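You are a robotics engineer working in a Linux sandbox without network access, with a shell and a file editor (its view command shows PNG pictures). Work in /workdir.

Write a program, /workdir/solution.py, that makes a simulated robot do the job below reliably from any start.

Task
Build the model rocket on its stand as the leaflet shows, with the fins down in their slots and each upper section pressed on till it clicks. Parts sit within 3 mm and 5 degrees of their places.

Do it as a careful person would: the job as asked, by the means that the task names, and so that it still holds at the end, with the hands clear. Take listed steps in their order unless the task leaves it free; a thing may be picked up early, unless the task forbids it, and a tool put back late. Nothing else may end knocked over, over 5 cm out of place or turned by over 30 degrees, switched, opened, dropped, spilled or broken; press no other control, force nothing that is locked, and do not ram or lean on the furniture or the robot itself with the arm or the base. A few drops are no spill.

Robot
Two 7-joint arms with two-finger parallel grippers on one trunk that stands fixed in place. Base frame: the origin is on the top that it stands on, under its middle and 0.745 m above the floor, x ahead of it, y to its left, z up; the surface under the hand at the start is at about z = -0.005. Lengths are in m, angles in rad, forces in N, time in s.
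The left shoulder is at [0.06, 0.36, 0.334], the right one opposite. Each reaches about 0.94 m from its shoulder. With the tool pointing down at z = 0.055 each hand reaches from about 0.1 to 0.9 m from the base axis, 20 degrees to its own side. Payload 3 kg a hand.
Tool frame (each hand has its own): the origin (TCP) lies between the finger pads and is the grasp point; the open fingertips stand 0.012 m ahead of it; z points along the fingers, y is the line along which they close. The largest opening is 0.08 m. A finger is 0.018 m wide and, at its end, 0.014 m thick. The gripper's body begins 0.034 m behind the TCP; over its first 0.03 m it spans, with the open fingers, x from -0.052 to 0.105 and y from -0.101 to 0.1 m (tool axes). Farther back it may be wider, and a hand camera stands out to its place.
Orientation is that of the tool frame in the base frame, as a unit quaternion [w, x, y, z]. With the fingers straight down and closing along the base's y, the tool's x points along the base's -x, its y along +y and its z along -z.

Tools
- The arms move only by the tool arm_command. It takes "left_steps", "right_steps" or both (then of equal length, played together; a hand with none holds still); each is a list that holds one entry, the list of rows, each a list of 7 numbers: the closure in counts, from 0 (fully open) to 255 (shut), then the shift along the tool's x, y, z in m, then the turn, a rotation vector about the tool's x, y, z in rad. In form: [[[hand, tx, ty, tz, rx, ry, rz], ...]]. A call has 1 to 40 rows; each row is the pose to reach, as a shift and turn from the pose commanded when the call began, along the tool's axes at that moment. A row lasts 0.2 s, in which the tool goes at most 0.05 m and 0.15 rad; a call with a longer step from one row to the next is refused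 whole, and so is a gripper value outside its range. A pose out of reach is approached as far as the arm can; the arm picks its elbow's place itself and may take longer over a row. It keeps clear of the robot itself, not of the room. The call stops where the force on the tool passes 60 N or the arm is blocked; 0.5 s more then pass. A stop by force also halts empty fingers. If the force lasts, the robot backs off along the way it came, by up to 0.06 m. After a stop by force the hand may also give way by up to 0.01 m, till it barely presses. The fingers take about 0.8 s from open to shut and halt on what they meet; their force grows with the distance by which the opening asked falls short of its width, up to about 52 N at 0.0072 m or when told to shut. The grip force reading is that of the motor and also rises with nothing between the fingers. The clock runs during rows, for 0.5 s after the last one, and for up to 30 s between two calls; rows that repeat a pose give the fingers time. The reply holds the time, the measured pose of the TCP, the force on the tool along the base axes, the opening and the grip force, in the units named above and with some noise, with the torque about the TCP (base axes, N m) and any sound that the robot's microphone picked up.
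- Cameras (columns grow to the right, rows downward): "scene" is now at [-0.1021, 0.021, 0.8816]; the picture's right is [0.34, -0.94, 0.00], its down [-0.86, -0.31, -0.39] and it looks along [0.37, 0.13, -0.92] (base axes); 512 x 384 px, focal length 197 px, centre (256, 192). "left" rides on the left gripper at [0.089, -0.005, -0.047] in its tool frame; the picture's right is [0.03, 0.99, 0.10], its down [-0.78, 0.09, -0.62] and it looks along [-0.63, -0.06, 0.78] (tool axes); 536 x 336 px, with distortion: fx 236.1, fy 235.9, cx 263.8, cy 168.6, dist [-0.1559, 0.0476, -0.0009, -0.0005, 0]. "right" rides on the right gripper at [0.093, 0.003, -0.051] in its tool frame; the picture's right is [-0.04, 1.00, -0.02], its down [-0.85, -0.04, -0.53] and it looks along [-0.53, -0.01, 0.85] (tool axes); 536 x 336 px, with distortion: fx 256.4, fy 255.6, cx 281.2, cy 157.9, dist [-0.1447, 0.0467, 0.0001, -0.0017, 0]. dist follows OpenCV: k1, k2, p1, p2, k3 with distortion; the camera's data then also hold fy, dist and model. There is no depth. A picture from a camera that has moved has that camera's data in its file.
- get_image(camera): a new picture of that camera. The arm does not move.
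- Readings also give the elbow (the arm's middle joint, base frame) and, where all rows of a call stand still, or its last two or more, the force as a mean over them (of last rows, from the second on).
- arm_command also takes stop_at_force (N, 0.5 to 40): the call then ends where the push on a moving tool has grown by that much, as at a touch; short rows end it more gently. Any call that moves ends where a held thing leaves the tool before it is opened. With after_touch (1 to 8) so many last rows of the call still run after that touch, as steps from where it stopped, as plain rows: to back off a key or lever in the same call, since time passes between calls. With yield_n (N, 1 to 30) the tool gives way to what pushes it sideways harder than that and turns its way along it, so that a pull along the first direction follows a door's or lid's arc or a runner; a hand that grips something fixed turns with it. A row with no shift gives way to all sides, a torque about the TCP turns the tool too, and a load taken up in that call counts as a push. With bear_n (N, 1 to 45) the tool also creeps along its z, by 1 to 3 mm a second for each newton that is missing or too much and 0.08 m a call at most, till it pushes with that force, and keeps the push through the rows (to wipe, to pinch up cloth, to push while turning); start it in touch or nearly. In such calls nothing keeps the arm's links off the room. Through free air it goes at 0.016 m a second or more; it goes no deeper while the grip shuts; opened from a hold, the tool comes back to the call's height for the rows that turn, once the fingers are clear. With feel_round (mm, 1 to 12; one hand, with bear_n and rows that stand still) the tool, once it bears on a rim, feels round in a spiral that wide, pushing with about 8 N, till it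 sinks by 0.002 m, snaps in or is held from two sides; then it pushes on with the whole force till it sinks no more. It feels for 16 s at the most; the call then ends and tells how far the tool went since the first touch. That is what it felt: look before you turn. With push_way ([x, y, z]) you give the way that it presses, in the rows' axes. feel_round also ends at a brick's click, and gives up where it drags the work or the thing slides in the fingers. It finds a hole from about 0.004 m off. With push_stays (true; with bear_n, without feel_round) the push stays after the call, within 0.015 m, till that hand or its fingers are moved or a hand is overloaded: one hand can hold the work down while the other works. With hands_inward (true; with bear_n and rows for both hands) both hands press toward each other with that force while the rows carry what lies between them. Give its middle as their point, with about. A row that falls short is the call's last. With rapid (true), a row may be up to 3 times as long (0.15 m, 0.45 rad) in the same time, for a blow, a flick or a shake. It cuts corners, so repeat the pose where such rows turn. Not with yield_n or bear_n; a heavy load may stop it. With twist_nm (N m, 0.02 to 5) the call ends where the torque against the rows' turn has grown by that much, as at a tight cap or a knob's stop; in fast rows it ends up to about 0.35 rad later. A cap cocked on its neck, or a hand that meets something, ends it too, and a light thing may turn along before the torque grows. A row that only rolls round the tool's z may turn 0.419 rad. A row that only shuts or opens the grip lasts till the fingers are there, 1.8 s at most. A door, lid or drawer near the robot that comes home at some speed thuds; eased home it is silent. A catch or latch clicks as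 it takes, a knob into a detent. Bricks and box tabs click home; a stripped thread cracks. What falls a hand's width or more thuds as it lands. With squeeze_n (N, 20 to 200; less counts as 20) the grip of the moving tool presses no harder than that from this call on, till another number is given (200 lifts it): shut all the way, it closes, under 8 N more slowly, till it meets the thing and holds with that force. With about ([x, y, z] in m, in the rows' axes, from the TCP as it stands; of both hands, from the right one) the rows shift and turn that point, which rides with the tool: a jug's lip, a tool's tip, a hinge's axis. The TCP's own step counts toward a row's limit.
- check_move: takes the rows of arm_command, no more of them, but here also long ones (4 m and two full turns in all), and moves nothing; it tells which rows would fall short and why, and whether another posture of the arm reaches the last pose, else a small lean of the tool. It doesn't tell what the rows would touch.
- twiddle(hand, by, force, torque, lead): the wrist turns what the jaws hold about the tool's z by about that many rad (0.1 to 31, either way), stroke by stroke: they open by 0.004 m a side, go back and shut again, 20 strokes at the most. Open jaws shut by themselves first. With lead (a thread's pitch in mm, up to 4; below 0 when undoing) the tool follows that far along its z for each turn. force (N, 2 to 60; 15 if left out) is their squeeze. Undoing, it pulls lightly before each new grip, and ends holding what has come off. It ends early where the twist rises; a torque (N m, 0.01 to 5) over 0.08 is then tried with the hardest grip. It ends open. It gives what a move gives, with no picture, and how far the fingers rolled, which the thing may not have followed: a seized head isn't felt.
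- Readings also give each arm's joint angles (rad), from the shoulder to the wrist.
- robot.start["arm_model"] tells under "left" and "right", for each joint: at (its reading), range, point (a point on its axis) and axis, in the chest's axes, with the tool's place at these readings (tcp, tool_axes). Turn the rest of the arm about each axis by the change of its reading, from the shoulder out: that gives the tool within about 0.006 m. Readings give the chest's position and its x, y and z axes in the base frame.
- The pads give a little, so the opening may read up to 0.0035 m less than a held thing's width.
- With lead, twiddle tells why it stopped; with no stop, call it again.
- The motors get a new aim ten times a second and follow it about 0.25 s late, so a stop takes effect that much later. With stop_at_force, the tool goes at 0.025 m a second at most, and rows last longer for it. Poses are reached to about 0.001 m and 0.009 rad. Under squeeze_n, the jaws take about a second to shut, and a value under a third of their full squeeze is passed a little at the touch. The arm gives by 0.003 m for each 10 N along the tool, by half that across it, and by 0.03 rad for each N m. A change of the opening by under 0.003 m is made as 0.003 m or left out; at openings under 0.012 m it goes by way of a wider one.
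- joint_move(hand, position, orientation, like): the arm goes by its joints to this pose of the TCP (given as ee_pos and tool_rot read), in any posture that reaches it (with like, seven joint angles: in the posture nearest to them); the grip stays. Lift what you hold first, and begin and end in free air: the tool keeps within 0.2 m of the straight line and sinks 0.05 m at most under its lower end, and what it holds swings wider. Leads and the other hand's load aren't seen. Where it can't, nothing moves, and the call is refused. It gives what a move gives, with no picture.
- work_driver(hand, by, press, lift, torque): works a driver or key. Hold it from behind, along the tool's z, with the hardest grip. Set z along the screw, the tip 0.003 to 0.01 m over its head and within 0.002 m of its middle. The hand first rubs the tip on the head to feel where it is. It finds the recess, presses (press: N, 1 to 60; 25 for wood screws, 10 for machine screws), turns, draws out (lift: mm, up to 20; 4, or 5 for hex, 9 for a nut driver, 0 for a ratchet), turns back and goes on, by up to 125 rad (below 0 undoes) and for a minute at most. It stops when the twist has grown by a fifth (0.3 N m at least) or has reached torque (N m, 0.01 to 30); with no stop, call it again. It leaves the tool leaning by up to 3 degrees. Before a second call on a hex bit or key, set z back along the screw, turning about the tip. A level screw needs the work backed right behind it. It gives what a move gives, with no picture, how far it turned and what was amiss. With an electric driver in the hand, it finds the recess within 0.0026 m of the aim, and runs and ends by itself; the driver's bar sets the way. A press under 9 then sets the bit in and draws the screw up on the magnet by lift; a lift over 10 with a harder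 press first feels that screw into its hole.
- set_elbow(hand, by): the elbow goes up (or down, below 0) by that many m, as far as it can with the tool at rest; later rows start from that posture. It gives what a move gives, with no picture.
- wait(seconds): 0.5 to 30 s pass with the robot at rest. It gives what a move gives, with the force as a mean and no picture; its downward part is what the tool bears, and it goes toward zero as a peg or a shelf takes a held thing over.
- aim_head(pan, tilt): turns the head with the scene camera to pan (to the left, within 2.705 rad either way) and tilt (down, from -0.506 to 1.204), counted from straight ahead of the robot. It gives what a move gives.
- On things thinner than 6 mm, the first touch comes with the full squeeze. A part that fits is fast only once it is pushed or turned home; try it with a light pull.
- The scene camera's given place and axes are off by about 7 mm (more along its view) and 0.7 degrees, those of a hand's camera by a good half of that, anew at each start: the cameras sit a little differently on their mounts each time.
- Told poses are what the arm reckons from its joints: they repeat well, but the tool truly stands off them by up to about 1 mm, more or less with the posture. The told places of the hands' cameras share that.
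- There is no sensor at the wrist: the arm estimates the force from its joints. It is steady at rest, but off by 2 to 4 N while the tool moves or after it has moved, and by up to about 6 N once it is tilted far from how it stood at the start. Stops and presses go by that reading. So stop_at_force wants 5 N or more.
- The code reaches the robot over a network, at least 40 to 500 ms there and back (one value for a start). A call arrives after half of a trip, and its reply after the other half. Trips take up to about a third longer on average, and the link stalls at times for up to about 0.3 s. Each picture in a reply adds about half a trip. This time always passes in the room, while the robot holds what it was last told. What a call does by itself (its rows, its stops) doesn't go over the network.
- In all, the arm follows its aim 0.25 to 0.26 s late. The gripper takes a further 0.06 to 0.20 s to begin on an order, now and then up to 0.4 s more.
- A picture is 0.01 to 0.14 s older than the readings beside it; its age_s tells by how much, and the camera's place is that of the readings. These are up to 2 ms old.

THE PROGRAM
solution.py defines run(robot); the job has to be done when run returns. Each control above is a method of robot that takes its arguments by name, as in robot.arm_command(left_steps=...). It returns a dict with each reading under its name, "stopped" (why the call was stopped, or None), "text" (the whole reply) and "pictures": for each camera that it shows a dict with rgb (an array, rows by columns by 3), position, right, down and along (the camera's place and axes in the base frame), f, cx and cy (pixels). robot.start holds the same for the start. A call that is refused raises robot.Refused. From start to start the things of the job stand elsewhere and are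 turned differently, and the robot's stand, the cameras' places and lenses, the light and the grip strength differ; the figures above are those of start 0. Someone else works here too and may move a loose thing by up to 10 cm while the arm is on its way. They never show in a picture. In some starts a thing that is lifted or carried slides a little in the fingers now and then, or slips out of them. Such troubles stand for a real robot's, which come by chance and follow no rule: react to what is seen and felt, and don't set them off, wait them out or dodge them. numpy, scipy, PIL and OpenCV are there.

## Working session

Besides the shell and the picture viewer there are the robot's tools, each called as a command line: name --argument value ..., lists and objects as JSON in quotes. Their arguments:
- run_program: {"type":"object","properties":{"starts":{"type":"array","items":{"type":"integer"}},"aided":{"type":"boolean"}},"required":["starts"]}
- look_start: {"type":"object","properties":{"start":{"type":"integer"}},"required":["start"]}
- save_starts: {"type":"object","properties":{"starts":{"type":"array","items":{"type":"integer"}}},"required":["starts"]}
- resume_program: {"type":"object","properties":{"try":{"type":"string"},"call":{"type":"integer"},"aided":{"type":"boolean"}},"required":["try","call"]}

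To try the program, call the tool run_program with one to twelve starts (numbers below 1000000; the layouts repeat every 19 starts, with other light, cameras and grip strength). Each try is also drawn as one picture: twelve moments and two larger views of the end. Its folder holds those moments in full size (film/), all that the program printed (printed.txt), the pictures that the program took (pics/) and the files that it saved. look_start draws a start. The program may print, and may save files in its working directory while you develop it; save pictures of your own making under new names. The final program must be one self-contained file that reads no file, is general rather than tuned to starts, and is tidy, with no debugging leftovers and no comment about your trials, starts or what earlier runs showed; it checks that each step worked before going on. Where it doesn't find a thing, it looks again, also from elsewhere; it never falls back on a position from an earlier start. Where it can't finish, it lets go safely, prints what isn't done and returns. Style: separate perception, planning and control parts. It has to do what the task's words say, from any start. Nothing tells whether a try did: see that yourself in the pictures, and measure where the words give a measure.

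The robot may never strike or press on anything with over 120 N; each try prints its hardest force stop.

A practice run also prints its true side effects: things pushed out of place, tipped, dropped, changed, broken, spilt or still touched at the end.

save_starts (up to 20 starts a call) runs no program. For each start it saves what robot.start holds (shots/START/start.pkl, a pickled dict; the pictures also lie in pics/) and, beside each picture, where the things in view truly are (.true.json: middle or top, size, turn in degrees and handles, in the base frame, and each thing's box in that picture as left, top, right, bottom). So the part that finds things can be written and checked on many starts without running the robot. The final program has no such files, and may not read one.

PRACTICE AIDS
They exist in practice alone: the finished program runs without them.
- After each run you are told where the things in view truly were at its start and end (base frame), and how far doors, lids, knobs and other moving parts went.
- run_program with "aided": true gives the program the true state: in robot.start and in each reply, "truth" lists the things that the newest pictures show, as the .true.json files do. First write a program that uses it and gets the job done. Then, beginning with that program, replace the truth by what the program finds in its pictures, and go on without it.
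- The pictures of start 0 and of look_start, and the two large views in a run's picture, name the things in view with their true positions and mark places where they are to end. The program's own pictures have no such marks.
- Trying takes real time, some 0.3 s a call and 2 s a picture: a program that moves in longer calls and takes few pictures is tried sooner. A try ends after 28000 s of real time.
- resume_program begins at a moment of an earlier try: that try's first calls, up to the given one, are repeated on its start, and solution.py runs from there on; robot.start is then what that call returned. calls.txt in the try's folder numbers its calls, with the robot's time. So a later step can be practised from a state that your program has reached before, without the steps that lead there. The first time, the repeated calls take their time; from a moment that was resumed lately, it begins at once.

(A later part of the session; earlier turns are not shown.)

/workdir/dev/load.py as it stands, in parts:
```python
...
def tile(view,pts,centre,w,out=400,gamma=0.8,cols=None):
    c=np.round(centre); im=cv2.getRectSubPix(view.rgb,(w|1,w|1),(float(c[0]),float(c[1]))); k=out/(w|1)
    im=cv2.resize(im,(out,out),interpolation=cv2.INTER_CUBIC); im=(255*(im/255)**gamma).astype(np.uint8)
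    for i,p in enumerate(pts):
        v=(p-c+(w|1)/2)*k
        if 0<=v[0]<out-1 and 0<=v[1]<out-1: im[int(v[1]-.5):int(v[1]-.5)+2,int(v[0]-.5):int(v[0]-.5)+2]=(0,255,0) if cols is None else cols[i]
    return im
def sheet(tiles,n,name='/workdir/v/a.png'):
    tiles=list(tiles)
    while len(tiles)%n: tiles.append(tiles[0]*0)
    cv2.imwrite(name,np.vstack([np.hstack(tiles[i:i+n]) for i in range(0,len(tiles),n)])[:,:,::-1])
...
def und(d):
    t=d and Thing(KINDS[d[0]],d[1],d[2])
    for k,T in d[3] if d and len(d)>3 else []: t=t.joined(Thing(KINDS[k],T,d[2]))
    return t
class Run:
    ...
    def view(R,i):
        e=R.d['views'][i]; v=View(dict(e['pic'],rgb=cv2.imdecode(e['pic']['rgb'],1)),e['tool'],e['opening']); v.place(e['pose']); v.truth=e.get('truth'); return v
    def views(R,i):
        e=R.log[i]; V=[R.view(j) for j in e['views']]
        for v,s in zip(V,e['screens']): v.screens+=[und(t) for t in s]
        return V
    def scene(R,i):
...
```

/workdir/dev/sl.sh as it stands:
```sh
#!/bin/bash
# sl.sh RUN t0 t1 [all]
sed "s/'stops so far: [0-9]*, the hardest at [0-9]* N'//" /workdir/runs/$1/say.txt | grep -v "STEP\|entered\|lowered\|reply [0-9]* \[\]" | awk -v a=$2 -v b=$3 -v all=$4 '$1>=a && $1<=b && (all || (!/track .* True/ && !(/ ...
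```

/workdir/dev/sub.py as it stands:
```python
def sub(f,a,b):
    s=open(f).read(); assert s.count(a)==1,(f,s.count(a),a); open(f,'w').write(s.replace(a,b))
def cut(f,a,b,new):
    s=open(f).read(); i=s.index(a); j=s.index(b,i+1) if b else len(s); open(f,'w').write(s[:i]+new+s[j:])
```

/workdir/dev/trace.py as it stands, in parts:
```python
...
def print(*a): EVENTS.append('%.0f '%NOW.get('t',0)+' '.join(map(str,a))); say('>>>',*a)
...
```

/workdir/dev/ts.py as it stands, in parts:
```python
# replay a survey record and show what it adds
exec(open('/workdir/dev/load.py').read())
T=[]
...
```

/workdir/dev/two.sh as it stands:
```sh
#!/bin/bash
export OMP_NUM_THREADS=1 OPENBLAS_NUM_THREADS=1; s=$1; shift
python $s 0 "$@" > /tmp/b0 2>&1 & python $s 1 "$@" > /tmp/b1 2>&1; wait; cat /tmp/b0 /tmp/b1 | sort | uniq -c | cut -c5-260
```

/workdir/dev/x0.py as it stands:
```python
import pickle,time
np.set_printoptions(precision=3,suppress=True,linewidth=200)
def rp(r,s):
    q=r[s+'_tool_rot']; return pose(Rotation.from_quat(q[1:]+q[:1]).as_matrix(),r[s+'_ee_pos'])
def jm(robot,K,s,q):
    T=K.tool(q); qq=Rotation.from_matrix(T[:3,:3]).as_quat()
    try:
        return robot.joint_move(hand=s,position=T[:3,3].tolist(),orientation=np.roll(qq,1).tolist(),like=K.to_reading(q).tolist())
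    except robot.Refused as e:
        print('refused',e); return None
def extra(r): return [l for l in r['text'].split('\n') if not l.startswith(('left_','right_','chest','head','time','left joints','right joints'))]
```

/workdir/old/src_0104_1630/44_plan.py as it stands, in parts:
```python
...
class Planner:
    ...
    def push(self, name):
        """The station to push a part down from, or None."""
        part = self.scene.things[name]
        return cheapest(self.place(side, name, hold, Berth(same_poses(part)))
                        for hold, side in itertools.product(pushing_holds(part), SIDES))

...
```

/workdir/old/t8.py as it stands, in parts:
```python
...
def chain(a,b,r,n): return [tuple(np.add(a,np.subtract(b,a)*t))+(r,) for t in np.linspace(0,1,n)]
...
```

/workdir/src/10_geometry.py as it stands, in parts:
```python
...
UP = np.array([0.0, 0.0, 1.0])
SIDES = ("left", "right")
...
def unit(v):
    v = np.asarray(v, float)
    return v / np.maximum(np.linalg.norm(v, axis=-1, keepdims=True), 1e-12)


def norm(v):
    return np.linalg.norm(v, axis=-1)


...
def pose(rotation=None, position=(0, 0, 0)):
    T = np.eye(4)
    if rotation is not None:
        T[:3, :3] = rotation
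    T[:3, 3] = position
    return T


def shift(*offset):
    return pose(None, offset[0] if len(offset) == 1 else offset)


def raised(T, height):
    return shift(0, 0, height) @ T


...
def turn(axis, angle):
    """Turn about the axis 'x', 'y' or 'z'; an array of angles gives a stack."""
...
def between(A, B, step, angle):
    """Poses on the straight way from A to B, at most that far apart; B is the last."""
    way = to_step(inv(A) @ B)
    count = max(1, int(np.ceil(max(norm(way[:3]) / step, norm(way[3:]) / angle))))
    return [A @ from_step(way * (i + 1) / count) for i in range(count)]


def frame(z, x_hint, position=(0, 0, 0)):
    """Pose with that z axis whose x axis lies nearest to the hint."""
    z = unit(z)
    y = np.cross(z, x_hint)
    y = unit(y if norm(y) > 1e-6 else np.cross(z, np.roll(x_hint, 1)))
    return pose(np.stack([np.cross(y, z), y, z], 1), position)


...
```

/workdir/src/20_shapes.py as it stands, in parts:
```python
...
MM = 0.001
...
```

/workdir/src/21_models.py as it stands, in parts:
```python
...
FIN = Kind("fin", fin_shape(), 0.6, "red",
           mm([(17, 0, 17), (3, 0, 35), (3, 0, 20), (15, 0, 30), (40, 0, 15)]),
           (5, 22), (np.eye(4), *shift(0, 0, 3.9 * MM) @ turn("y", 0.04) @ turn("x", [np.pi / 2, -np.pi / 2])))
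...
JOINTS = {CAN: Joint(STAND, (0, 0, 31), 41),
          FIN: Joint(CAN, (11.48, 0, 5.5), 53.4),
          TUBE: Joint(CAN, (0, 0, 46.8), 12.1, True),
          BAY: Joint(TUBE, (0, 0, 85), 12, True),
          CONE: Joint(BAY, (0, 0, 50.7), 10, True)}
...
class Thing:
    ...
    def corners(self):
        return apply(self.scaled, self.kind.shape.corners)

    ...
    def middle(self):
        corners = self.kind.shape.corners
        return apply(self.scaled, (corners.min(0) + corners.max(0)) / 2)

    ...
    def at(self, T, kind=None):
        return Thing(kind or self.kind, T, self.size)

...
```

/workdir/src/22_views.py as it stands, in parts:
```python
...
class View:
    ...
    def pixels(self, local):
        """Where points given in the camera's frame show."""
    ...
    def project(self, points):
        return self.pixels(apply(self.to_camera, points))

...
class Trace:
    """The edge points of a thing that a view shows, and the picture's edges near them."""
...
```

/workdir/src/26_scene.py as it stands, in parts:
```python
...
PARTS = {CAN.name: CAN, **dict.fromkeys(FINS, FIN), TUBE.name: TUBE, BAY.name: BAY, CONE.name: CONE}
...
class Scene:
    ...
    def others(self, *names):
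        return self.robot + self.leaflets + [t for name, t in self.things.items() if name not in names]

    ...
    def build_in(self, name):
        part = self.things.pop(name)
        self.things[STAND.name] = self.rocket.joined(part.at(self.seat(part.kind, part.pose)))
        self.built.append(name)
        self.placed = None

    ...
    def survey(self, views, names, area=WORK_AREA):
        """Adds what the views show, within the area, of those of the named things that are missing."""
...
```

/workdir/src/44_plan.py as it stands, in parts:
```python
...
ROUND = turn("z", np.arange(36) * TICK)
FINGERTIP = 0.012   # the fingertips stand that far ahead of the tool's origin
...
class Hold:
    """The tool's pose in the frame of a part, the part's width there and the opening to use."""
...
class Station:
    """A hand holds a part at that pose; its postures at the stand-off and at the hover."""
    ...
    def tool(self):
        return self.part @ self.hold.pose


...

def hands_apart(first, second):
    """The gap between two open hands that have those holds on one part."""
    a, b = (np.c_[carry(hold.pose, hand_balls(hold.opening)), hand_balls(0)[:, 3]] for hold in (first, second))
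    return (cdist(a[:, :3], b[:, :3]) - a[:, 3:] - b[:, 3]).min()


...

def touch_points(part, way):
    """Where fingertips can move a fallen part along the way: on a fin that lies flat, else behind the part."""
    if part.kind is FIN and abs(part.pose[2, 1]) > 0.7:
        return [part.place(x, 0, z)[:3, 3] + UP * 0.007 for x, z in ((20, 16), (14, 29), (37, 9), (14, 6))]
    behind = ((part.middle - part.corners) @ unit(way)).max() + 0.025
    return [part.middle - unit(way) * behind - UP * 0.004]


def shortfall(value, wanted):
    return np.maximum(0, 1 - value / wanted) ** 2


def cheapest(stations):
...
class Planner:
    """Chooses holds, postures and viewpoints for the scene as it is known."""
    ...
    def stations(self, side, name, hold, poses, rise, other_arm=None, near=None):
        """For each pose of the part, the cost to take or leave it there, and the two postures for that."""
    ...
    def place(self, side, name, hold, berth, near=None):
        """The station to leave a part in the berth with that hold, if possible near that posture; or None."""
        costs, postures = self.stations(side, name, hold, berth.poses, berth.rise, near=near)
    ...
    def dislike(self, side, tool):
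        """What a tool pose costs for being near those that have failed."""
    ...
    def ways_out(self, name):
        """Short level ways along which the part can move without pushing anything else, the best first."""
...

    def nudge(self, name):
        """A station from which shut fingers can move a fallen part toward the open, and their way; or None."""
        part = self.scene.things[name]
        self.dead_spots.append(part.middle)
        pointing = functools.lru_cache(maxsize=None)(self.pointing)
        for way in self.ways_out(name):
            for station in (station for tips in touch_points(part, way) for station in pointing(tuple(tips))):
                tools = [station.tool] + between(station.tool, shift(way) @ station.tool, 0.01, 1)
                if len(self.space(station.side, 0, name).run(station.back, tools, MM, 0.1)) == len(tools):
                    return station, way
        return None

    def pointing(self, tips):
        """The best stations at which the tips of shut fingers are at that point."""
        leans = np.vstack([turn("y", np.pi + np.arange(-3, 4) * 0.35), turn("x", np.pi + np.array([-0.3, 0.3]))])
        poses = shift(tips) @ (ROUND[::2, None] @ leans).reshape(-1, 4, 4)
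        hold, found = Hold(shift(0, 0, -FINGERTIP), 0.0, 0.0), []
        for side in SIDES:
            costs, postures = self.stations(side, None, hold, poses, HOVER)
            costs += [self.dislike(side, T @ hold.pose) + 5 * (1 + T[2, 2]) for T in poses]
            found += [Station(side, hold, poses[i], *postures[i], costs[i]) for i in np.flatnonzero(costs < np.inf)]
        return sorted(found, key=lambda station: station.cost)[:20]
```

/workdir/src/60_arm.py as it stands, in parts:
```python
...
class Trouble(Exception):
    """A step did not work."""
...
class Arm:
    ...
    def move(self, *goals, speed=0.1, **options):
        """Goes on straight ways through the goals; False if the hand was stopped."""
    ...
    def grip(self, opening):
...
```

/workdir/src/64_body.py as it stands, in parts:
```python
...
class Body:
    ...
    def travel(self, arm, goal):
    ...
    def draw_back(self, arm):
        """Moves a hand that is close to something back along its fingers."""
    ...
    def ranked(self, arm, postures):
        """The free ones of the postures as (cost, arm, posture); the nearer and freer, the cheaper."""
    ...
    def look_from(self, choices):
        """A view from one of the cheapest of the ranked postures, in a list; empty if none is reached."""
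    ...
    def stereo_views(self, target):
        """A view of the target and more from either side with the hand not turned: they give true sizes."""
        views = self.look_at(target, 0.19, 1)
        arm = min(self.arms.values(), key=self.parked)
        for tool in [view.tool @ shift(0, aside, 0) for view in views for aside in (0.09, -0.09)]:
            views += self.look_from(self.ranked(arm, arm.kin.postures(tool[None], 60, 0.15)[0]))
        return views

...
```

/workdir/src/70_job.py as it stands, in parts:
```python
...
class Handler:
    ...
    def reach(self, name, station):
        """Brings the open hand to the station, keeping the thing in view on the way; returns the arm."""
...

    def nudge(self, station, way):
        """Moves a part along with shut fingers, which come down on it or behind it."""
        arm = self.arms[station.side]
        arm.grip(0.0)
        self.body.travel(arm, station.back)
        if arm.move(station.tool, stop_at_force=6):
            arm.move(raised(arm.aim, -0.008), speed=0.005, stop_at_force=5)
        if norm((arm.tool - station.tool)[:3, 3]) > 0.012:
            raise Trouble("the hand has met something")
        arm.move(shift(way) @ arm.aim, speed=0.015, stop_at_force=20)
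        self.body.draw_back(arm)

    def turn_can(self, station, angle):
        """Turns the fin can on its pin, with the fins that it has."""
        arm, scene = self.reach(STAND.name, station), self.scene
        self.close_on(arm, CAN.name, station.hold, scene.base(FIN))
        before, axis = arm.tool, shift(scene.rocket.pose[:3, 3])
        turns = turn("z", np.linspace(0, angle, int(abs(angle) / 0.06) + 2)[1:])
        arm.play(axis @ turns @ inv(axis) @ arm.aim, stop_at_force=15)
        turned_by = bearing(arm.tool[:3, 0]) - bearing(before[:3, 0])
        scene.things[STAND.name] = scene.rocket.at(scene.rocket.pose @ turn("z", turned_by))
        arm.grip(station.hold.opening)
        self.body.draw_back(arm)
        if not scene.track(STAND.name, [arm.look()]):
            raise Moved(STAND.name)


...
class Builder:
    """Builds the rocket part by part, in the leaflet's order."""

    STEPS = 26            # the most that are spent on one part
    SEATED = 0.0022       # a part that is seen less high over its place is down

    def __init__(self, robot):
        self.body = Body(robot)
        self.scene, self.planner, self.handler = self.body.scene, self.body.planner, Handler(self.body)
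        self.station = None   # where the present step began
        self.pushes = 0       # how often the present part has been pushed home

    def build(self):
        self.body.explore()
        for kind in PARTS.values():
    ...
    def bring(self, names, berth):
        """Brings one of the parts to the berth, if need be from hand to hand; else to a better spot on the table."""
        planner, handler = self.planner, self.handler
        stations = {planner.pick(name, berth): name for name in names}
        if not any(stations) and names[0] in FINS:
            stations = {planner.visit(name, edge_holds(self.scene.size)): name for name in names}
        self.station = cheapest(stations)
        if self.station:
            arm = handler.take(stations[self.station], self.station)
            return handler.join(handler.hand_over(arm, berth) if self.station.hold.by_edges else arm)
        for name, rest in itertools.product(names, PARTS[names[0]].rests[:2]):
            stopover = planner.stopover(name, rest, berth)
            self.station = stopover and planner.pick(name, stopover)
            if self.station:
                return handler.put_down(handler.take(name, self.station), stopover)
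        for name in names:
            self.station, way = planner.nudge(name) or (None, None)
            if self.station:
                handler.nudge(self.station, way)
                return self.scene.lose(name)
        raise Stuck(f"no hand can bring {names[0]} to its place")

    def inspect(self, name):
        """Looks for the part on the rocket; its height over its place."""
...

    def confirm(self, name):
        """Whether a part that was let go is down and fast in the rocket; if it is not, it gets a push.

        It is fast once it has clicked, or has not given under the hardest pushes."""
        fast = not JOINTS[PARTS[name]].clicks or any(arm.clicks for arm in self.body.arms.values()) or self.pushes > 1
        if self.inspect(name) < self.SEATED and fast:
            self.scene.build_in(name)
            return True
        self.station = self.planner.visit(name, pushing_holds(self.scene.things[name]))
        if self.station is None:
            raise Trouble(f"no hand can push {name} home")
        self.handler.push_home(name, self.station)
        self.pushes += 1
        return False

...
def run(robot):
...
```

View /workdir/v/a.png

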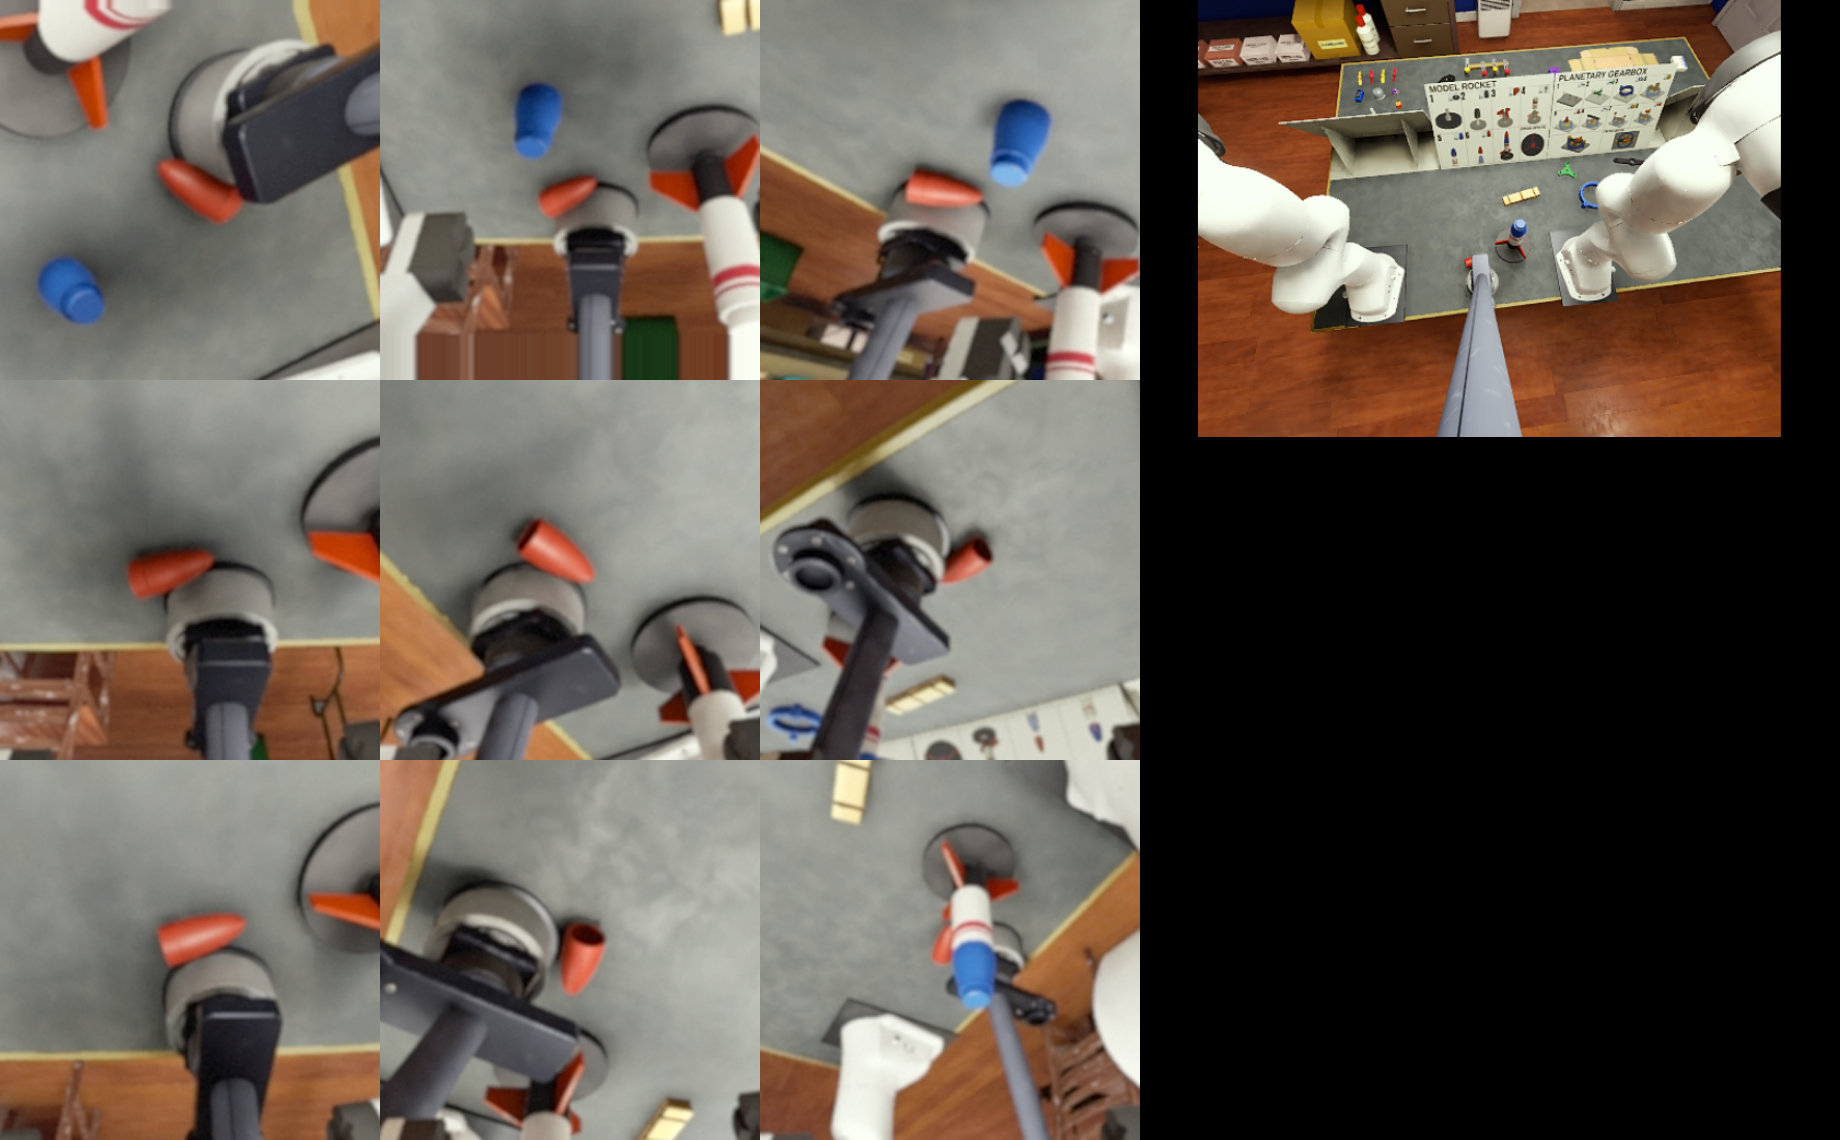

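```bash
cd /workdir && sed -n 1,175p src/60_arm.py; cat dev/tm.py; cat dev/drop.py
```

```text
# ======================================================================================
# CONTROL: one arm
# ======================================================================================

class Trouble(Exception):
    """A step did not work."""


class Dropped(Trouble):
    """The part has left the hand."""

    def __init__(self, arm):
        super().__init__(f"{arm.load.name} has slipped out of the fingers")
        self.arm, self.name = arm, arm.load.name


class Moved(Trouble):
    """A thing is not where it was last seen."""

    def __init__(self, name):
        super().__init__(f"{name} is not where it was")
        self.name = name


class Shifted(Trouble):
    """A thing was seen so far from where it was thought to be that the plan no longer holds."""

    def __init__(self, name):
        super().__init__(f"{name} lies a little otherwise")


class Blocked(Trouble):
    """The hand has met something that should not be there."""

    def __init__(self, name):
        super().__init__(f"the hand has met something before {name}")
        self.name = name


class Stuck(Exception):
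    """The job cannot go on."""


@dataclasses.dataclass
class Load:
    """A part in the hand, given in the tool frame: as it was taken, and as it was last seen."""

    name: str
    hold: Hold
    taken: Thing
    seen: Thing

    @property
    def true_hold(self):
        return dataclasses.replace(self.hold, pose=inv(self.seen.pose))


class Arm:
    """Moves one arm and its gripper and takes pictures with its camera."""

    FULL_OPENING = 0.08
    MOST_ROWS = 40

    def __init__(self, robot, side, readings):
        self.robot, self.side, self.readings = robot, side, readings
        self.kin = Kinematics(robot.start, side)
        self.mount = self.told_mount = inv(self.tool) @ told_pose(robot.start["pictures"][side])
        self.aim, self.opening = self.tool, self.FULL_OPENING
        self.load, self.clicks = None, 0

    def reading(self, name):
        return np.array(self.readings[f"{self.side}_{name}"])

    @property
    def tool(self):
        return pose(Rotation.from_quat(np.roll(self.reading("tool_rot"), -1)).as_matrix(),
                    self.reading("ee_pos"))

    @property
    def q(self):
        return self.kin.from_reading(self.reading("joint angles"))

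    @property
    def width(self):
        return float(self.reading("width"))

    @property
    def force(self):
        return self.reading("ft_force")

    def note(self, reply):
        """Takes in a reply's readings and sounds; tells whether the call ran to its end."""
        self.readings.update(reply)
        self.clicks += bool(re.search(r"heard:.*(snap|click)", reply["text"]))
        return not reply["stopped"]

    @property
    def held(self):
        """The part in the hand, in the base frame."""
        return self.load.seen.at(self.tool @ self.load.seen.pose)

    def check_load(self, stopped):
        if self.load and stopped:
            self.rest()
        if self.load and self.width < 0.35 * self.load.hold.width:
            raise Dropped(self)

    def steps(self, poses):
        closure = round(255 * (1 - self.opening / self.FULL_OPENING))
        return {f"{self.side}_steps": [[[closure] + to_step(inv(self.aim) @ T).tolist() for T in poses]]}

    def play(self, poses, **options):
        """Runs through the tool poses, one row each; False if the hand was stopped on the way."""
        for first in range(0, len(poses), self.MOST_ROWS):
            rows = poses[first:first + self.MOST_ROWS]
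            through = self.note(self.robot.arm_command(**self.steps(rows), **options))
            short = "out of reach" in self.readings["text"] and norm((self.tool - rows[-1])[:3, 3]) > 2 * MM
            self.aim = self.tool if short else rows[-1] if through else self.nearest_on([self.aim, *rows])
            self.check_load(not through)
            if short and through:
                raise Trouble(f"the {self.side} arm does not reach that far")
            if not through:
                return False
        return True

    def nearest_on(self, way):
        """The pose on the way at which the robot holds the tool after a stop."""
        poses = np.array([T for A, B in zip(way, way[1:]) for T in between(A, B, 0.1 * MM, 0.005)])
        return poses[norm((poses - self.tool)[:, :3] @ np.diag([0.05] * 3 + [1])).sum(1).argmin()]

    def move(self, *goals, speed=0.1, **options):
        """Goes on straight ways through the goals; False if the hand was stopped."""
        legs = zip((self.aim, *goals), goals)
        return self.play([T for A, B in legs for T in between(A, B, 0.2 * speed, 0.1)], **options)

    def reaches(self, *goals):
        return "fall short" not in self.robot.check_move(**self.steps(goals))["text"]

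    def grip(self, opening):
        if opening != self.opening:
            self.opening = opening
            self.play([self.aim] * 2)

    def hop(self, q):
        """Goes to the posture by the joints; False if the robot refuses that."""
        T = self.kin.tool(q)
        try:
            through = self.note(self.robot.joint_move(
                hand=self.side, position=T[:3, 3].tolist(), like=self.kin.to_reading(q).tolist(),
                orientation=np.roll(Rotation.from_matrix(T[:3, :3]).as_quat(), 1).tolist()))
        except self.robot.Refused:
            return False
        self.aim = T if through else self.tool
        self.check_load(not through)
        if not through:
            raise Trouble(f"the {self.side} arm was stopped on its way")
        return True

    def rest(self, seconds=0.5):
        self.note(self.robot.wait(seconds=seconds))

    def look(self):
        """A view from the hand's camera, taken while the hand stands still."""
        for _ in range(3):
            self.rest()
            picture = self.robot.get_image(camera=self.side)["pictures"][self.side]
            tool = told_pose(picture) @ inv(self.told_mount)
            if (abs(to_step(inv(self.tool) @ tool)) < [0.4 * MM] * 3 + [0.004] * 3).all():
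                break
        self.check_load(False)
        view = View(picture, tool, self.width)
        view.place(tool @ self.mount)
        return view


# Monte Carlo: can a fallen part be brought to its place?
__name__='x'; exec(open('/workdir/dev/tp.py').read())
def built_to(S,kind):
    for n,k in PARTS.items():
        if k is kind and (k is not FIN or rng.random()<.4 or n==FINS[2]): return n
        if k is CAN: P=Planner(S,KINS); b=P.berth(k); T=b.poses[b.costs.argmin()]
        else: T=S.seats(k)[0]
        S.things[n]=S.things[n].at(T); S.build_in(n)
def fall(S,n):
    P=Planner(S,KINS); k=PARTS[n]; a,b=S.things[n].middle,S.rocket.middle; sp=P.space('left',0,n)
    sp.solids=[s for s in sp.solids if s not in P.trunk]+[Solid(shift(0,0,0),(0,0,.05),.052)]+[Solid(shift(.03,y,0),(.13,.097,.05)) for y in(.36,-.36)]; sp.other_arm=[]
    while True:
        p=a+(b-a)*rng.random(); d=heading(rng.uniform(0,7)); L=rng.exponential(.05 if k is FIN else .1); m=at_rest(k,k.rests[rng.integers(1,3) if k is FIN else 1 if k is CAN else 0],S.size)
        yaw=rng.uniform(0,7) if k is not TUBE and k is not CAN else bearing(d)+rng.choice([-1,1])*1.57+rng.normal()*.3; last=None
        for s in np.arange(0,L+.08,.005):
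            t=m.at(shift((p+d*s)*[1,1,0]+UP*S.floor)@turn('z',yaw)@shift(-m.middle*[1,1,0])@m.pose)
            free=sp.ball_clearance(np.vstack([t.corners,t.middle,(t.corners+t.middle)/2])[None],np.zeros(1),False)[0]>0
            if last and (not free or s>L): break
            if free: last=t
        if last and last.middle[0]>-.02: return last
CASES=[tuple(map(int,a.split(':'))) for a in sys.argv[2:]] if ':' in sys.argv[2] else [(st,rep) for st in range(19) for rep in range(int(sys.argv[2]),int(sys.argv[3]))]
for st,rep in CASES[int(sys.argv[1])::2]:
    rng=np.random.default_rng(st*100+rep); kind=[FIN,CAN,TUBE,FIN,BAY,CONE,FIN][(st+rep)%7]; S=truth_scene(st); n=built_to(S,kind); S.things[n]=fall(S,n); P=Planner(S,KINS); out=[]; t0=time.time(); p0=S.things[n].middle
    for step in range(6):
        s=kind is FIN and P.can_turn()
        if s: S.things['stand']=S.rocket.at(S.rocket.pose@turn('z',s[1])); continue
        b=P.berth(kind); part=S.things[n]
        if P.pick(n,b): out.append('pick'); break
        s=kind is FIN and P.visit(n,edge_holds(S.size))
        if s:
            x=P.exchange(s.side,n,s.hold,b); out.append('edge' if x and P.place(x[1].side,n,x[1].hold,b) else 'edge+relay' if x else 'NOEXCHANGE'); break
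        r=next(filter(None,(P.stopover(n,rest,b) for rest in kind.rests[:2])),None)
        if r: out.append('relay'); S.things[n]=part.at(r.poses[0]); continue
        x=P.nudge(n)
        if not x: out.append('STUCK'); break
        out.append('nudge%s'%x[1][:2].round(2)); S.things[n]=part.at(shift(x[1]*(1 if kind is FIN else 1-.012/norm(x[1])))@part.pose)
    print('%2d %d'%(st,rep),n,p0[:2].round(2),' '.join(out),'%.0fs'%(time.time()-t0),flush=True)
# development only: lets parts fall on their way, to practise picking them up
RNG=np.random.default_rng(int(time.time())); TODO=set(PARTS)
@wrapm(Body,'travel')
def _(old,self,arm,goal):
    NOW['goal']=goal; return old(self,arm,goal)
@wrapm(Arm,'hop')
def _(old,self,q):
    if self.load and self.load.name in TODO and (RNG.random()<.5 or abs(q-NOW['goal']).max()<1e-6):
        TODO.discard(self.load.name); old(self,self.q+(q-self.q)*RNG.uniform(.1,1)); load,self.load=self.load,None
        say('   DROP',load.name,(self.tool@load.seen.pose)[:3,3]); EVENTS.append('%.0f DROP %s at %s'%(NOW['t'],load.name,self.tool[:3,3]))
        self.grip(.075); self.rest(1); self.load=load; self.grip(0.0)
    return old(self,q)
```

```bash
cd /workdir && export OMP_NUM_THREADS=1 OPENBLAS_NUM_THREADS=1 && cp -r src old/src_022 && cat > /tmp/e.py <<'E'
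exec(open('/workdir/dev/sub.py').read())
f='src/44_plan.py'
sub(f,'''def hands_apart(first, second):''','''def end_holds(part):
    """The ways to hold a round part by its two ends, if the fingers open that wide."""
    length = np.ptp(part.kind.shape.corners[:, 2]) * part.size
    return [Hold(frame((1, 0, 0), (0, side, 0), (-0.007, 0, length / 2)), length, min(length + 0.02, 0.08))
            for side in (1, -1) if part.kind is not FIN and length < 0.074]


def hands_apart(first, second):''')
cut(f,'def touch_points(part, way):','def shortfall','''def touch_points(part, way):
    """Where fingertips can move a fallen part along the way: on a flat fin, behind a part, or on one that rolls."""
    if part.kind is FIN and abs(part.pose[2, 1]) > 0.7:
        return [part.place(x, 0, z)[:3, 3] + UP * 0.007 for x, z in ((20, 16), (14, 29), (37, 9), (14, 6))]
    ahead, extents = unit(way), part.corners - part.middle
    behind = part.middle + ahead * ((extents @ ahead).min() - 0.025) - UP * 0.004
    on_top = part.middle - ahead * 0.007 + UP * (extents[:, 2].max() + 0.003)
    rolls = part.kind is not FIN and not part.stands_round and abs(ahead @ part.pose[:3, 2]) < 0.3
    return [behind, on_top] if rolls else [behind]


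''')
s=open(f).read()
s=s[:s.index('    def nudge(self, name):')]+'''    def nudge(self, name):
        """A station from which a hand can tow or push a fallen part toward the open, and its way; or None."""
        part = self.scene.things[name]
        self.dead_spots.append(part.middle)
        towing = self.steepest(name, end_holds(part), part.pose @ ROUND)
        pointing = functools.lru_cache(maxsize=None)(self.pointing)
        for way in self.ways_out(name):
            pushing = (station for tips in touch_points(part, way) for station in pointing(tuple(tips)))
            for station in itertools.chain(towing, pushing):
                tools = [station.tool] + between(station.tool, shift(way) @ station.tool, 0.01, 1)
                space = self.space(station.side, station.hold.opening, name)
                if len(space.run(station.back, tools, MM, 0.1)) == len(tools):
                    return station, way
        return None

    def pointing(self, tips):
        """Stations at which the tips of shut fingers are at that point."""
        leans = np.vstack([turn("y", np.pi + np.arange(-3, 4) * 0.35), turn("x", np.pi + np.array([-0.3, 0.3]))])
        poses = shift(tips) @ (ROUND[::2, None] @ leans).reshape(-1, 4, 4)
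        return self.steepest(None, [Hold(shift(0, 0, -FINGERTIP), 0.0, 0.0)], poses)

    def steepest(self, name, choice, poses):
        """The best stations with one of the holds at one of the poses; the steeper the fingers, the better."""
        found = []
        for hold, side in itertools.product(choice, SIDES):
            costs, postures = self.stations(side, name, hold, poses, MM)
            costs += [self.dislike(side, tool) + 5 * (1 + tool[2, 2]) for tool in poses @ hold.pose]
            found += [Station(side, hold, poses[i], *postures[i], costs[i]) for i in np.flatnonzero(costs < np.inf)]
        return sorted(found, key=lambda station: station.cost)[:20]


'''
open(f,'w').write(s)
f='src/70_job.py'
cut(f,'    def nudge(self, station, way):','    def turn_can','''    def point(self, station):
        """Brings shut fingers down at the station, onto what may lie under them; returns the arm."""
        arm = self.arms[station.side]
        arm.grip(0.0)
        self.body.travel(arm, station.back)
        if arm.move(station.tool, stop_at_force=6):
            arm.move(raised(arm.aim, -0.008), speed=0.005, stop_at_force=5)
        if norm((arm.tool - station.tool)[:3, 3]) > 0.012:
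            raise Trouble("the hand has met something")
        return arm

    def nudge(self, name, station, way):
        """Moves a part along the table: held by its ends, or with shut fingers on it or behind it."""
        arm = self.reach(name, station) if station.hold.width else self.point(station)
        arm.grip(0.0)
        arm.move(shift(way) @ arm.aim, speed=0.015, stop_at_force=20)
        arm.grip(station.hold.opening)
        self.body.draw_back(arm)

''')
sub(f,'handler.nudge(self.station, way)','handler.nudge(name, self.station, way)')
cut(f,'    def confirm(self, name):','            self.scene.build_in(name)','''    def confirm(self, name):
        """Whether a part that was let go is home in the rocket; if it is not, it gets a push.

        A click or two hard pushes prove that for a part that is near its place. A can or fin may also be seen to be."""
        height, clicks = self.inspect(name), JOINTS[PARTS[name]].clicks
        felt = self.pushes > 1 or clicks and any(arm.clicks for arm in self.body.arms.values())
        if height < self.NEAR and felt or height < self.SEATED and not clicks:
''')
sub(f,'''    SEATED = 0.0022       # a part that is seen less high over its place is down
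''','''    SEATED = 0.0022       # a part that is seen less high over its place is down
    NEAR = 0.005          # one that is seen higher surely is not
''')
f='src/64_body.py'
sub(f,'''        for tool in [view.tool @ shift(0, aside, 0) for view in views for aside in (0.09, -0.09)]:
            views += self.look_from(self.ranked(arm, arm.kin.postures(tool[None], 60, 0.15)[0]))
''','''        for aside in shift(np.array([(0, 0.09, 0), (0, -0.09, 0), (0.08, 0, 0), (-0.08, 0, 0)])):
            if 0 < len(views) < 3:
                views += self.look_from(self.ranked(arm, arm.kin.postures(views[0].tool @ aside[None], 60, 0.15)[0]))
''')
f='dev/tm.py'
sub(f,"out.append('nudge%s'%x[1][:2].round(2)); S.things[n]=part.at(shift(x[1]*(1 if kind is FIN else 1-.012/norm(x[1])))@part.pose)",
"how='tow' if x[0].hold.width else 'drag' if kind is FIN else 'roll' if x[0].part[2,3]>part.middle[2] else 'push'; out.append(how+'%s'%x[1][:2].round(2)); S.things[n]=part.at(shift(x[1]*dict(roll=.018/norm(x[1]),push=1-.012/norm(x[1])).get(how,1))@part.pose)")
sub(f,"for step in range(6)","for step in range(9)")
sub(f,".05 if k is FIN else .1)",".05 if k is FIN else .1 if rep<10 else .4)")
E
python3 /tmp/e.py && cat dev/sub.py && cat > /tmp/a.py <<'E'
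__name__='x'; exec(open('/workdir/dev/tp.py').read())
R=Run('022_start34')
for i,j in ((120,120),(122,122),(123,None)):
    S=R.scene(i)
    if j is None: S.survey(R.views(i),['nose cone'],*R.log[i]['area'])
    else: S.things['nose cone']=S.lost.pop('nose cone')
    t=time.time(); x=Planner(S,KINS).nudge('nose cone'); print(S.things['nose cone'].middle,x and (x[0].side,x[0].hold.width,x[0].tool[:3,2],x[1]),time.time()-t)
E
python3 /tmp/a.py
```

```text
def sub(f,a,b):
    s=open(f).read(); assert s.count(a)==1,(f,s.count(a),a); open(f,'w').write(s.replace(a,b))
def cut(f,a,b,new):
    s=open(f).read(); i=s.index(a); j=s.index(b,i+1) if b else len(s); open(f,'w').write(s[:i]+new+s[j:])
[0.062 0.033 0.014] ('right', np.float64(0.06873532459716802), array([-0.437, -0.634, -0.638]), array([0.122, 0.044, 0.   ])) 0.09056925773620605
[0.06  0.044 0.009] ('right', np.float64(0.06873532460622722), array([-0.736, -0.218, -0.641]), array([0.122, 0.044, 0.   ])) 0.08210325241088867
[0.075 0.019 0.009] None 1.664144515991211
```

```bash
cd /workdir && export OMP_NUM_THREADS=1 OPENBLAS_NUM_THREADS=1 && timeout 570 dev/two.sh dev/tm.py 10 14 > /tmp/tm.txt 2>&1; wc -l /tmp/tm.txt; grep -v "\] pick\|\] edge [0-9]" /tmp/tm.txt | cut -c1-170
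```

```text
76 /tmp/tm.txt
  1  1 10 payload bay [0.15 0.49] STUCK 17s
  1  1 13 fin 1 [0.47 0.45] edge+relay 2s
  1  3 13 body tube [0.22 0.07] relay pick 7s
  1  4 10 fin 3 [ 0.26 -0.12] edge+relay 2s
  1  4 12 body tube [ 0.24 -0.04] relay pick 6s
  1  5 10 fin can [0.13 0.02] tow[-0.02  0.13] relay pick 24s
  1  5 12 fin 1 [ 0.22 -0.1 ] drag[0.07 0.11] edge+relay 5s
  1  6 11 fin 3 [ 0.24 -0.21] drag[-0.12  0.04] edge+relay 4s
  1  8 12 fin 2 [ 0.19 -0.14] drag[-0.13  0.  ] edge+relay 4s
  1  9 13 fin can [ 0.12 -0.02] relay pick 11s
  1 11 10 fin 3 [ 0.38 -0.31] edge+relay 2s
  1 11 11 fin can [ 0.05 -0.48] STUCK 10s
  1 11 13 fin 2 [ 0.28 -0.19] drag[-0.1   0.08] edge+relay 6s
  1 13 11 fin 3 [ 0.22 -0.16] drag[-0.01  0.08] edge+relay 6s
  1 14 13 fin 3 [ 0.26 -0.16] drag[0.1  0.08] edge+relay 4s
  1 15 12 fin 3 [ 0.26 -0.12] edge+relay 2s
```

```bash
cd /workdir && grep -n "reach.*cone" runs/022_start35/say.txt | cut -c1-120; t=$(grep "reach.*cone" runs/022_start35/say.txt | head -1 | awk '{print $1}'); W=135 dev/sl.sh 022_start35 $t 2000 all | grep -v "stop {" | head -60
```

```text
121: 606.5 --- reach call 318 nose cone right lean -52 hold 0.6 cost 0.8 
 606.5 track 67 stand True [-0.4, -0.1, -0.1] [-0.1, 0.1, -9.4] clar 1.26 pts [247]
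 606.5 on_rocket 68 payload bay ('like 1.33', [-0.4, -0.2, -0.2])
 606.5 --- reach call 318 nose cone right lean -52 hold 0.6 cost 0.8 
 618.4 track 69 nose cone True [-0.9, 0.1, 0.3] [-0.0, -0.0, 0.6] clar 1.28 pts [118]
 623.4 track 70 nose cone True [-0.2, -0.4, 0.3] [-0.1, 0.1, -0.1] clar 1.27 pts [118, 191]
 633.3 in_hand 71 nose cone  [0.2, -0.3, 0.1] [0.1, 0.1, -0.1] clar 1.05 w 0.0316
 645.1 in_hand 72 nose cone  [-0.2, 0.0, 0.3] [0.0, -0.1, -0.0] clar 0.94 w 0.0316
 656.0 in_hand 73 nose cone  [-0.2, -0.1, 0.2] [0.0, -0.3, -0.0] clar 0.92 w 0.0316
 656.0 track 74 stand True [0.4, 0.5, -0.8] [0.0, 0.1, -0.0] clar 0.88 pts [54]
 660.2 in_hand 75 nose cone SLID [-5.9, 0.0, -0.2] [-0.0, -17.3, 0.0] clar 0.87 w 0.0316
 660.2 track 76 stand True [-0.5, -0.5, 0.4] [-0.2, 0.0, -4.6] clar 1.16 pts [51, 74]
 668.5 in_hand 77 nose cone  [-0.0, -0.0, -0.1] [0.0, 0.1, -0.0] clar 0.75 w 0.0316
 668.5 track 78 stand True [1.5, 1.2, -0.1] [0.1, 0.1, -2.5] clar 1.50 pts [123]
 668.5   peck [-0.2, 0.3, -0.6] seen [-3.1, -1.4, -0.7] miss [3.1, 0.2, 0.0]
 677.4 in_hand 79 nose cone SLID [-1.0, -0.0, 1.7] [0.0, 3.2, -0.0] clar 1.07 w 0.0316
 677.4 track 80 stand True [0.9, 0.6, -0.4] [0.0, 0.0, -0.3] clar 1.49 pts [123]
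 677.4   peck [-0.9, -0.6, -0.4] seen [-3.9, -1.8, -1.1] miss [4.1, 0.0, 0.0]
 690.8 in_hand 81 nose cone  [-0.1, -0.0, 0.1] [0.0, 0.1, -0.0] clar 1.02 w 0.0316
 690.8 track 82 stand True [1.4, 0.3, -0.2] [-0.1, -0.1, -0.6] clar 1.46 pts [118]
 690.8   peck [-1.2, -1.1, -0.7] seen [-3.0, -1.1, -0.5] miss [3.3, -0.1, 0.0]
 699.5 in_hand 83 nose cone  [-0.1, -0.0, -0.1] [-0.0, 0.0, 0.0] clar 1.08 w 0.0316
 699.5 track 84 stand True [2.1, 0.9, 0.7] [0.1, 0.1, -0.2] clar 1.48 pts [115]
 699.5   peck [-0.2, 0.3, 0.4] seen [-1.9, -0.3, -0.1] miss [1.7, -0.3, 0.0]
 708.4 in_hand 85 nose cone  [-0.1, 0.0, 0.0] [-0.0, -0.1, 0.0] clar 1.08 w 0.0316
 708.4 track 86 stand True [0.8, -0.0, 0.1] [-0.0, -0.0, -0.0] clar 1.44 pts [118]
 708.4   peck [-0.3, -0.4, 0.1] seen [-0.1, -1.0, 0.0] miss [0.2, 0.9, 0.0]
 721.6 in_hand 87 nose cone  [-0.0, -0.0, 0.1] [-0.0, 0.0, 0.0] clar 1.10 w 0.0316
 721.6 track 88 stand True [0.2, 1.2, -0.2] [-0.0, -0.0, -0.1] clar 1.43 pts [117]
 721.6   peck [0.2, 0.3, 0.4] seen [-0.8, -0.1, 0.3] miss [0.5, -0.5, 0.0]
 734.9 in_hand 89 nose cone  [-0.0, 0.0, 0.1] [-0.0, 0.0, 0.0] clar 1.09 w 0.0316
 734.9 track 90 stand True [1.4, 0.4, 0.5] [0.0, 0.0, -4.6] clar 1.39 pts [119]
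 734.9   peck [1.0, 0.5, 0.6] seen [-0.8, 0.0, 0.2] miss [0.3, -0.2, 0.0]
 743.9 in_hand 91 nose cone  [-0.0, 0.0, 0.1] [-0.0, 0.0, 0.0] clar 1.07 w 0.0316
 743.9 track 92 stand True [0.6, -0.1, 0.2] [-0.0, 0.0, -4.6] clar 1.39 pts [124]
 743.9   peck [0.5, -0.1, 0.2] seen [0.2, -0.1, 0.1] miss [-0.2, -0.1, 0.0]
 752.8 in_hand 93 nose cone  [0.0, 0.0, 0.2] [-0.0, -0.0, 0.0] clar 1.05 w 0.0316
 752.8 track 94 stand True [0.5, 0.5, -0.2] [0.0, -0.0, -9.2] clar 1.35 pts [118]
 752.8   peck [1.3, 0.9, 0.6] seen [2.6, -0.6, 0.4] miss [-2.3, 1.3, 0.0]
 761.8 in_hand 95 nose cone  [0.2, 0.0, 0.3] [-0.0, 0.1, 0.0] clar 1.03 w 0.0316
 761.8 track 96 stand True [-0.8, 0.8, -0.0] [-0.0, 0.0, -0.0] clar 1.39 pts [119]
 761.8   peck [0.6, 1.2, 0.1] seen [1.3, 1.5, -0.1] miss [-2.0, -1.1, 0.0]
 775.2 in_hand 97 nose cone  [0.3, 0.0, 0.5] [0.0, 0.0, -0.0] clar 1.11 w 0.0316
 775.2 track 98 stand True [-0.6, -0.1, 0.3] [-0.1, -0.0, -4.6] clar 1.45 pts [121]
 775.2   peck [-0.1, 1.2, -0.3] seen [-1.5, 0.0, -0.8] miss [1.3, -0.5, 0.0]
 784.3 in_hand 99 nose cone  [0.3, 0.0, 0.5] [-0.0, 0.1, 0.0] clar 1.09 w 0.0316
 784.3 track 100 stand True [-0.0, 1.5, 0.1] [-0.2, -0.1, 0.0] clar 1.36 pts [122]
 784.3   peck [-1.0, 2.6, -0.6] seen [-0.9, 0.2, -0.8] miss [1.1, -0.7, 0.0]
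 793.3 in_hand 101 nose cone  [0.2, 0.0, 0.5] [-0.0, -0.2, 0.0] clar 1.09 w 0.0316
 793.3 track 102 stand True [0.9, -1.9, -0.2] [0.2, 0.1, -4.6] clar 1.40 pts [120]
 793.3   peck [0.8, -3.1, -1.2] seen [-0.5, 0.1, -1.0] miss [0.6, -0.3, 0.0]
 806.7 in_hand 103 nose cone  [0.2, 0.0, 0.5] [-0.0, -0.3, 0.0] clar 1.08 w 0.0316
 806.7 track 104 stand True [0.6, -1.4, -0.2] [-0.1, -0.0, 0.0] clar 1.37 pts [119]
 806.7   peck [-0.2, -1.7, -0.9] seen [1.5, -0.9, -0.5] miss [-1.3, 1.4, 0.0]
 818.0 in_hand 105 nose cone  [0.4, 0.0, 0.6] [-0.0, 0.1, 0.0] clar 1.10 w 0.0316
 818.0 track 106 stand True [-1.1, 2.3, 0.0] [0.0, 0.0, 4.6] clar 1.41 pts [121]
 818.0   peck [0.3, 2.6, -0.3] seen [-0.3, 0.7, -0.8] miss [0.3, -0.6, 0.0]
 827.2 in_hand 107 nose cone  [0.2, 0.0, 0.6] [-0.0, -0.2, 0.0] clar 1.06 w 0.0316
 827.2 track 108 stand True [0.3, -0.8, 0.1] [0.0, -0.0, 0.0] clar 1.39 pts [119]
 827.2   peck [0.0, -1.9, -1.6] seen [1.3, -0.9, -1.4] miss [-0.7, 1.1, 0.0]
 836.3 in_hand 109 nose cone  [0.5, 0.0, 0.8] [-0.0, 0.1, 0.0] clar 1.13 w 0.0316
```

```bash
cd /workdir && export OMP_NUM_THREADS=1 OPENBLAS_NUM_THREADS=1 && cat > dev/th.py <<'E'
# th.py RUN i... : in-hand records with the rocket as tracked next
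exec(open('/workdir/dev/load.py').read())
R=Run(sys.argv[1]); T=[]
for i in map(int,sys.argv[2:]):
    e=R.log[i]; v=R.views(i)[0]; a=und(e['after']); w=a.at(v.tool@a.pose); S=R.scene(i)
    P=Trace(v,w,S.others()).pixels[::2]; C=[(0,255,0)]*len(P)
    if R.log[i+1]['what']=='track':
        Q=Trace(v,und(R.log[i+1]['after']),[w]).pixels; P=np.vstack([P,Q]); C+=[(255,255,0)]*len(Q)
    c=v.project(w.corners).clip([0,0],v.size)
    T.append(tile(v,P,(c.min(0)+c.max(0))/2,int(np.ptp(c,axis=0).max()+100),520,.7,C)); cv2.putText(T[-1],str(i),(2,18),0,.6,(255,255,0),1)
    print(i,[(t['name'],t['centre'],t.get('tilt'),t.get('turn')) for t in v.truth or [] if t['name']==a.kind.name],w.middle.round(4),np.degrees(np.arccos(w.pose[2,2])).round(1))
sheet(T,3)
E
python3 dev/th.py 022_start35 73 75 77 79 89 109
```

```text
73 [('nose cone', [0.223, -0.055, 0.267], 1, None)] [ 0.224 -0.053  0.266] 0.4
75 [('nose cone', [0.223, -0.054, 0.253], 1, None)] [ 0.23  -0.051  0.256] 16.8
77 [('nose cone', [0.219, -0.055, 0.242], 17, None)] [ 0.225 -0.052  0.247] 0.2
79 [('nose cone', [0.221, -0.054, 0.243], 17, None)] [ 0.224 -0.053  0.246] 3.0
89 [('nose cone', [0.232, -0.05, 0.245], 13, None)] [ 0.235 -0.049  0.248] 0.3
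109 [('nose cone', [0.233, -0.046, 0.244], 10, None)] [ 0.234 -0.045  0.247] 0.4
```

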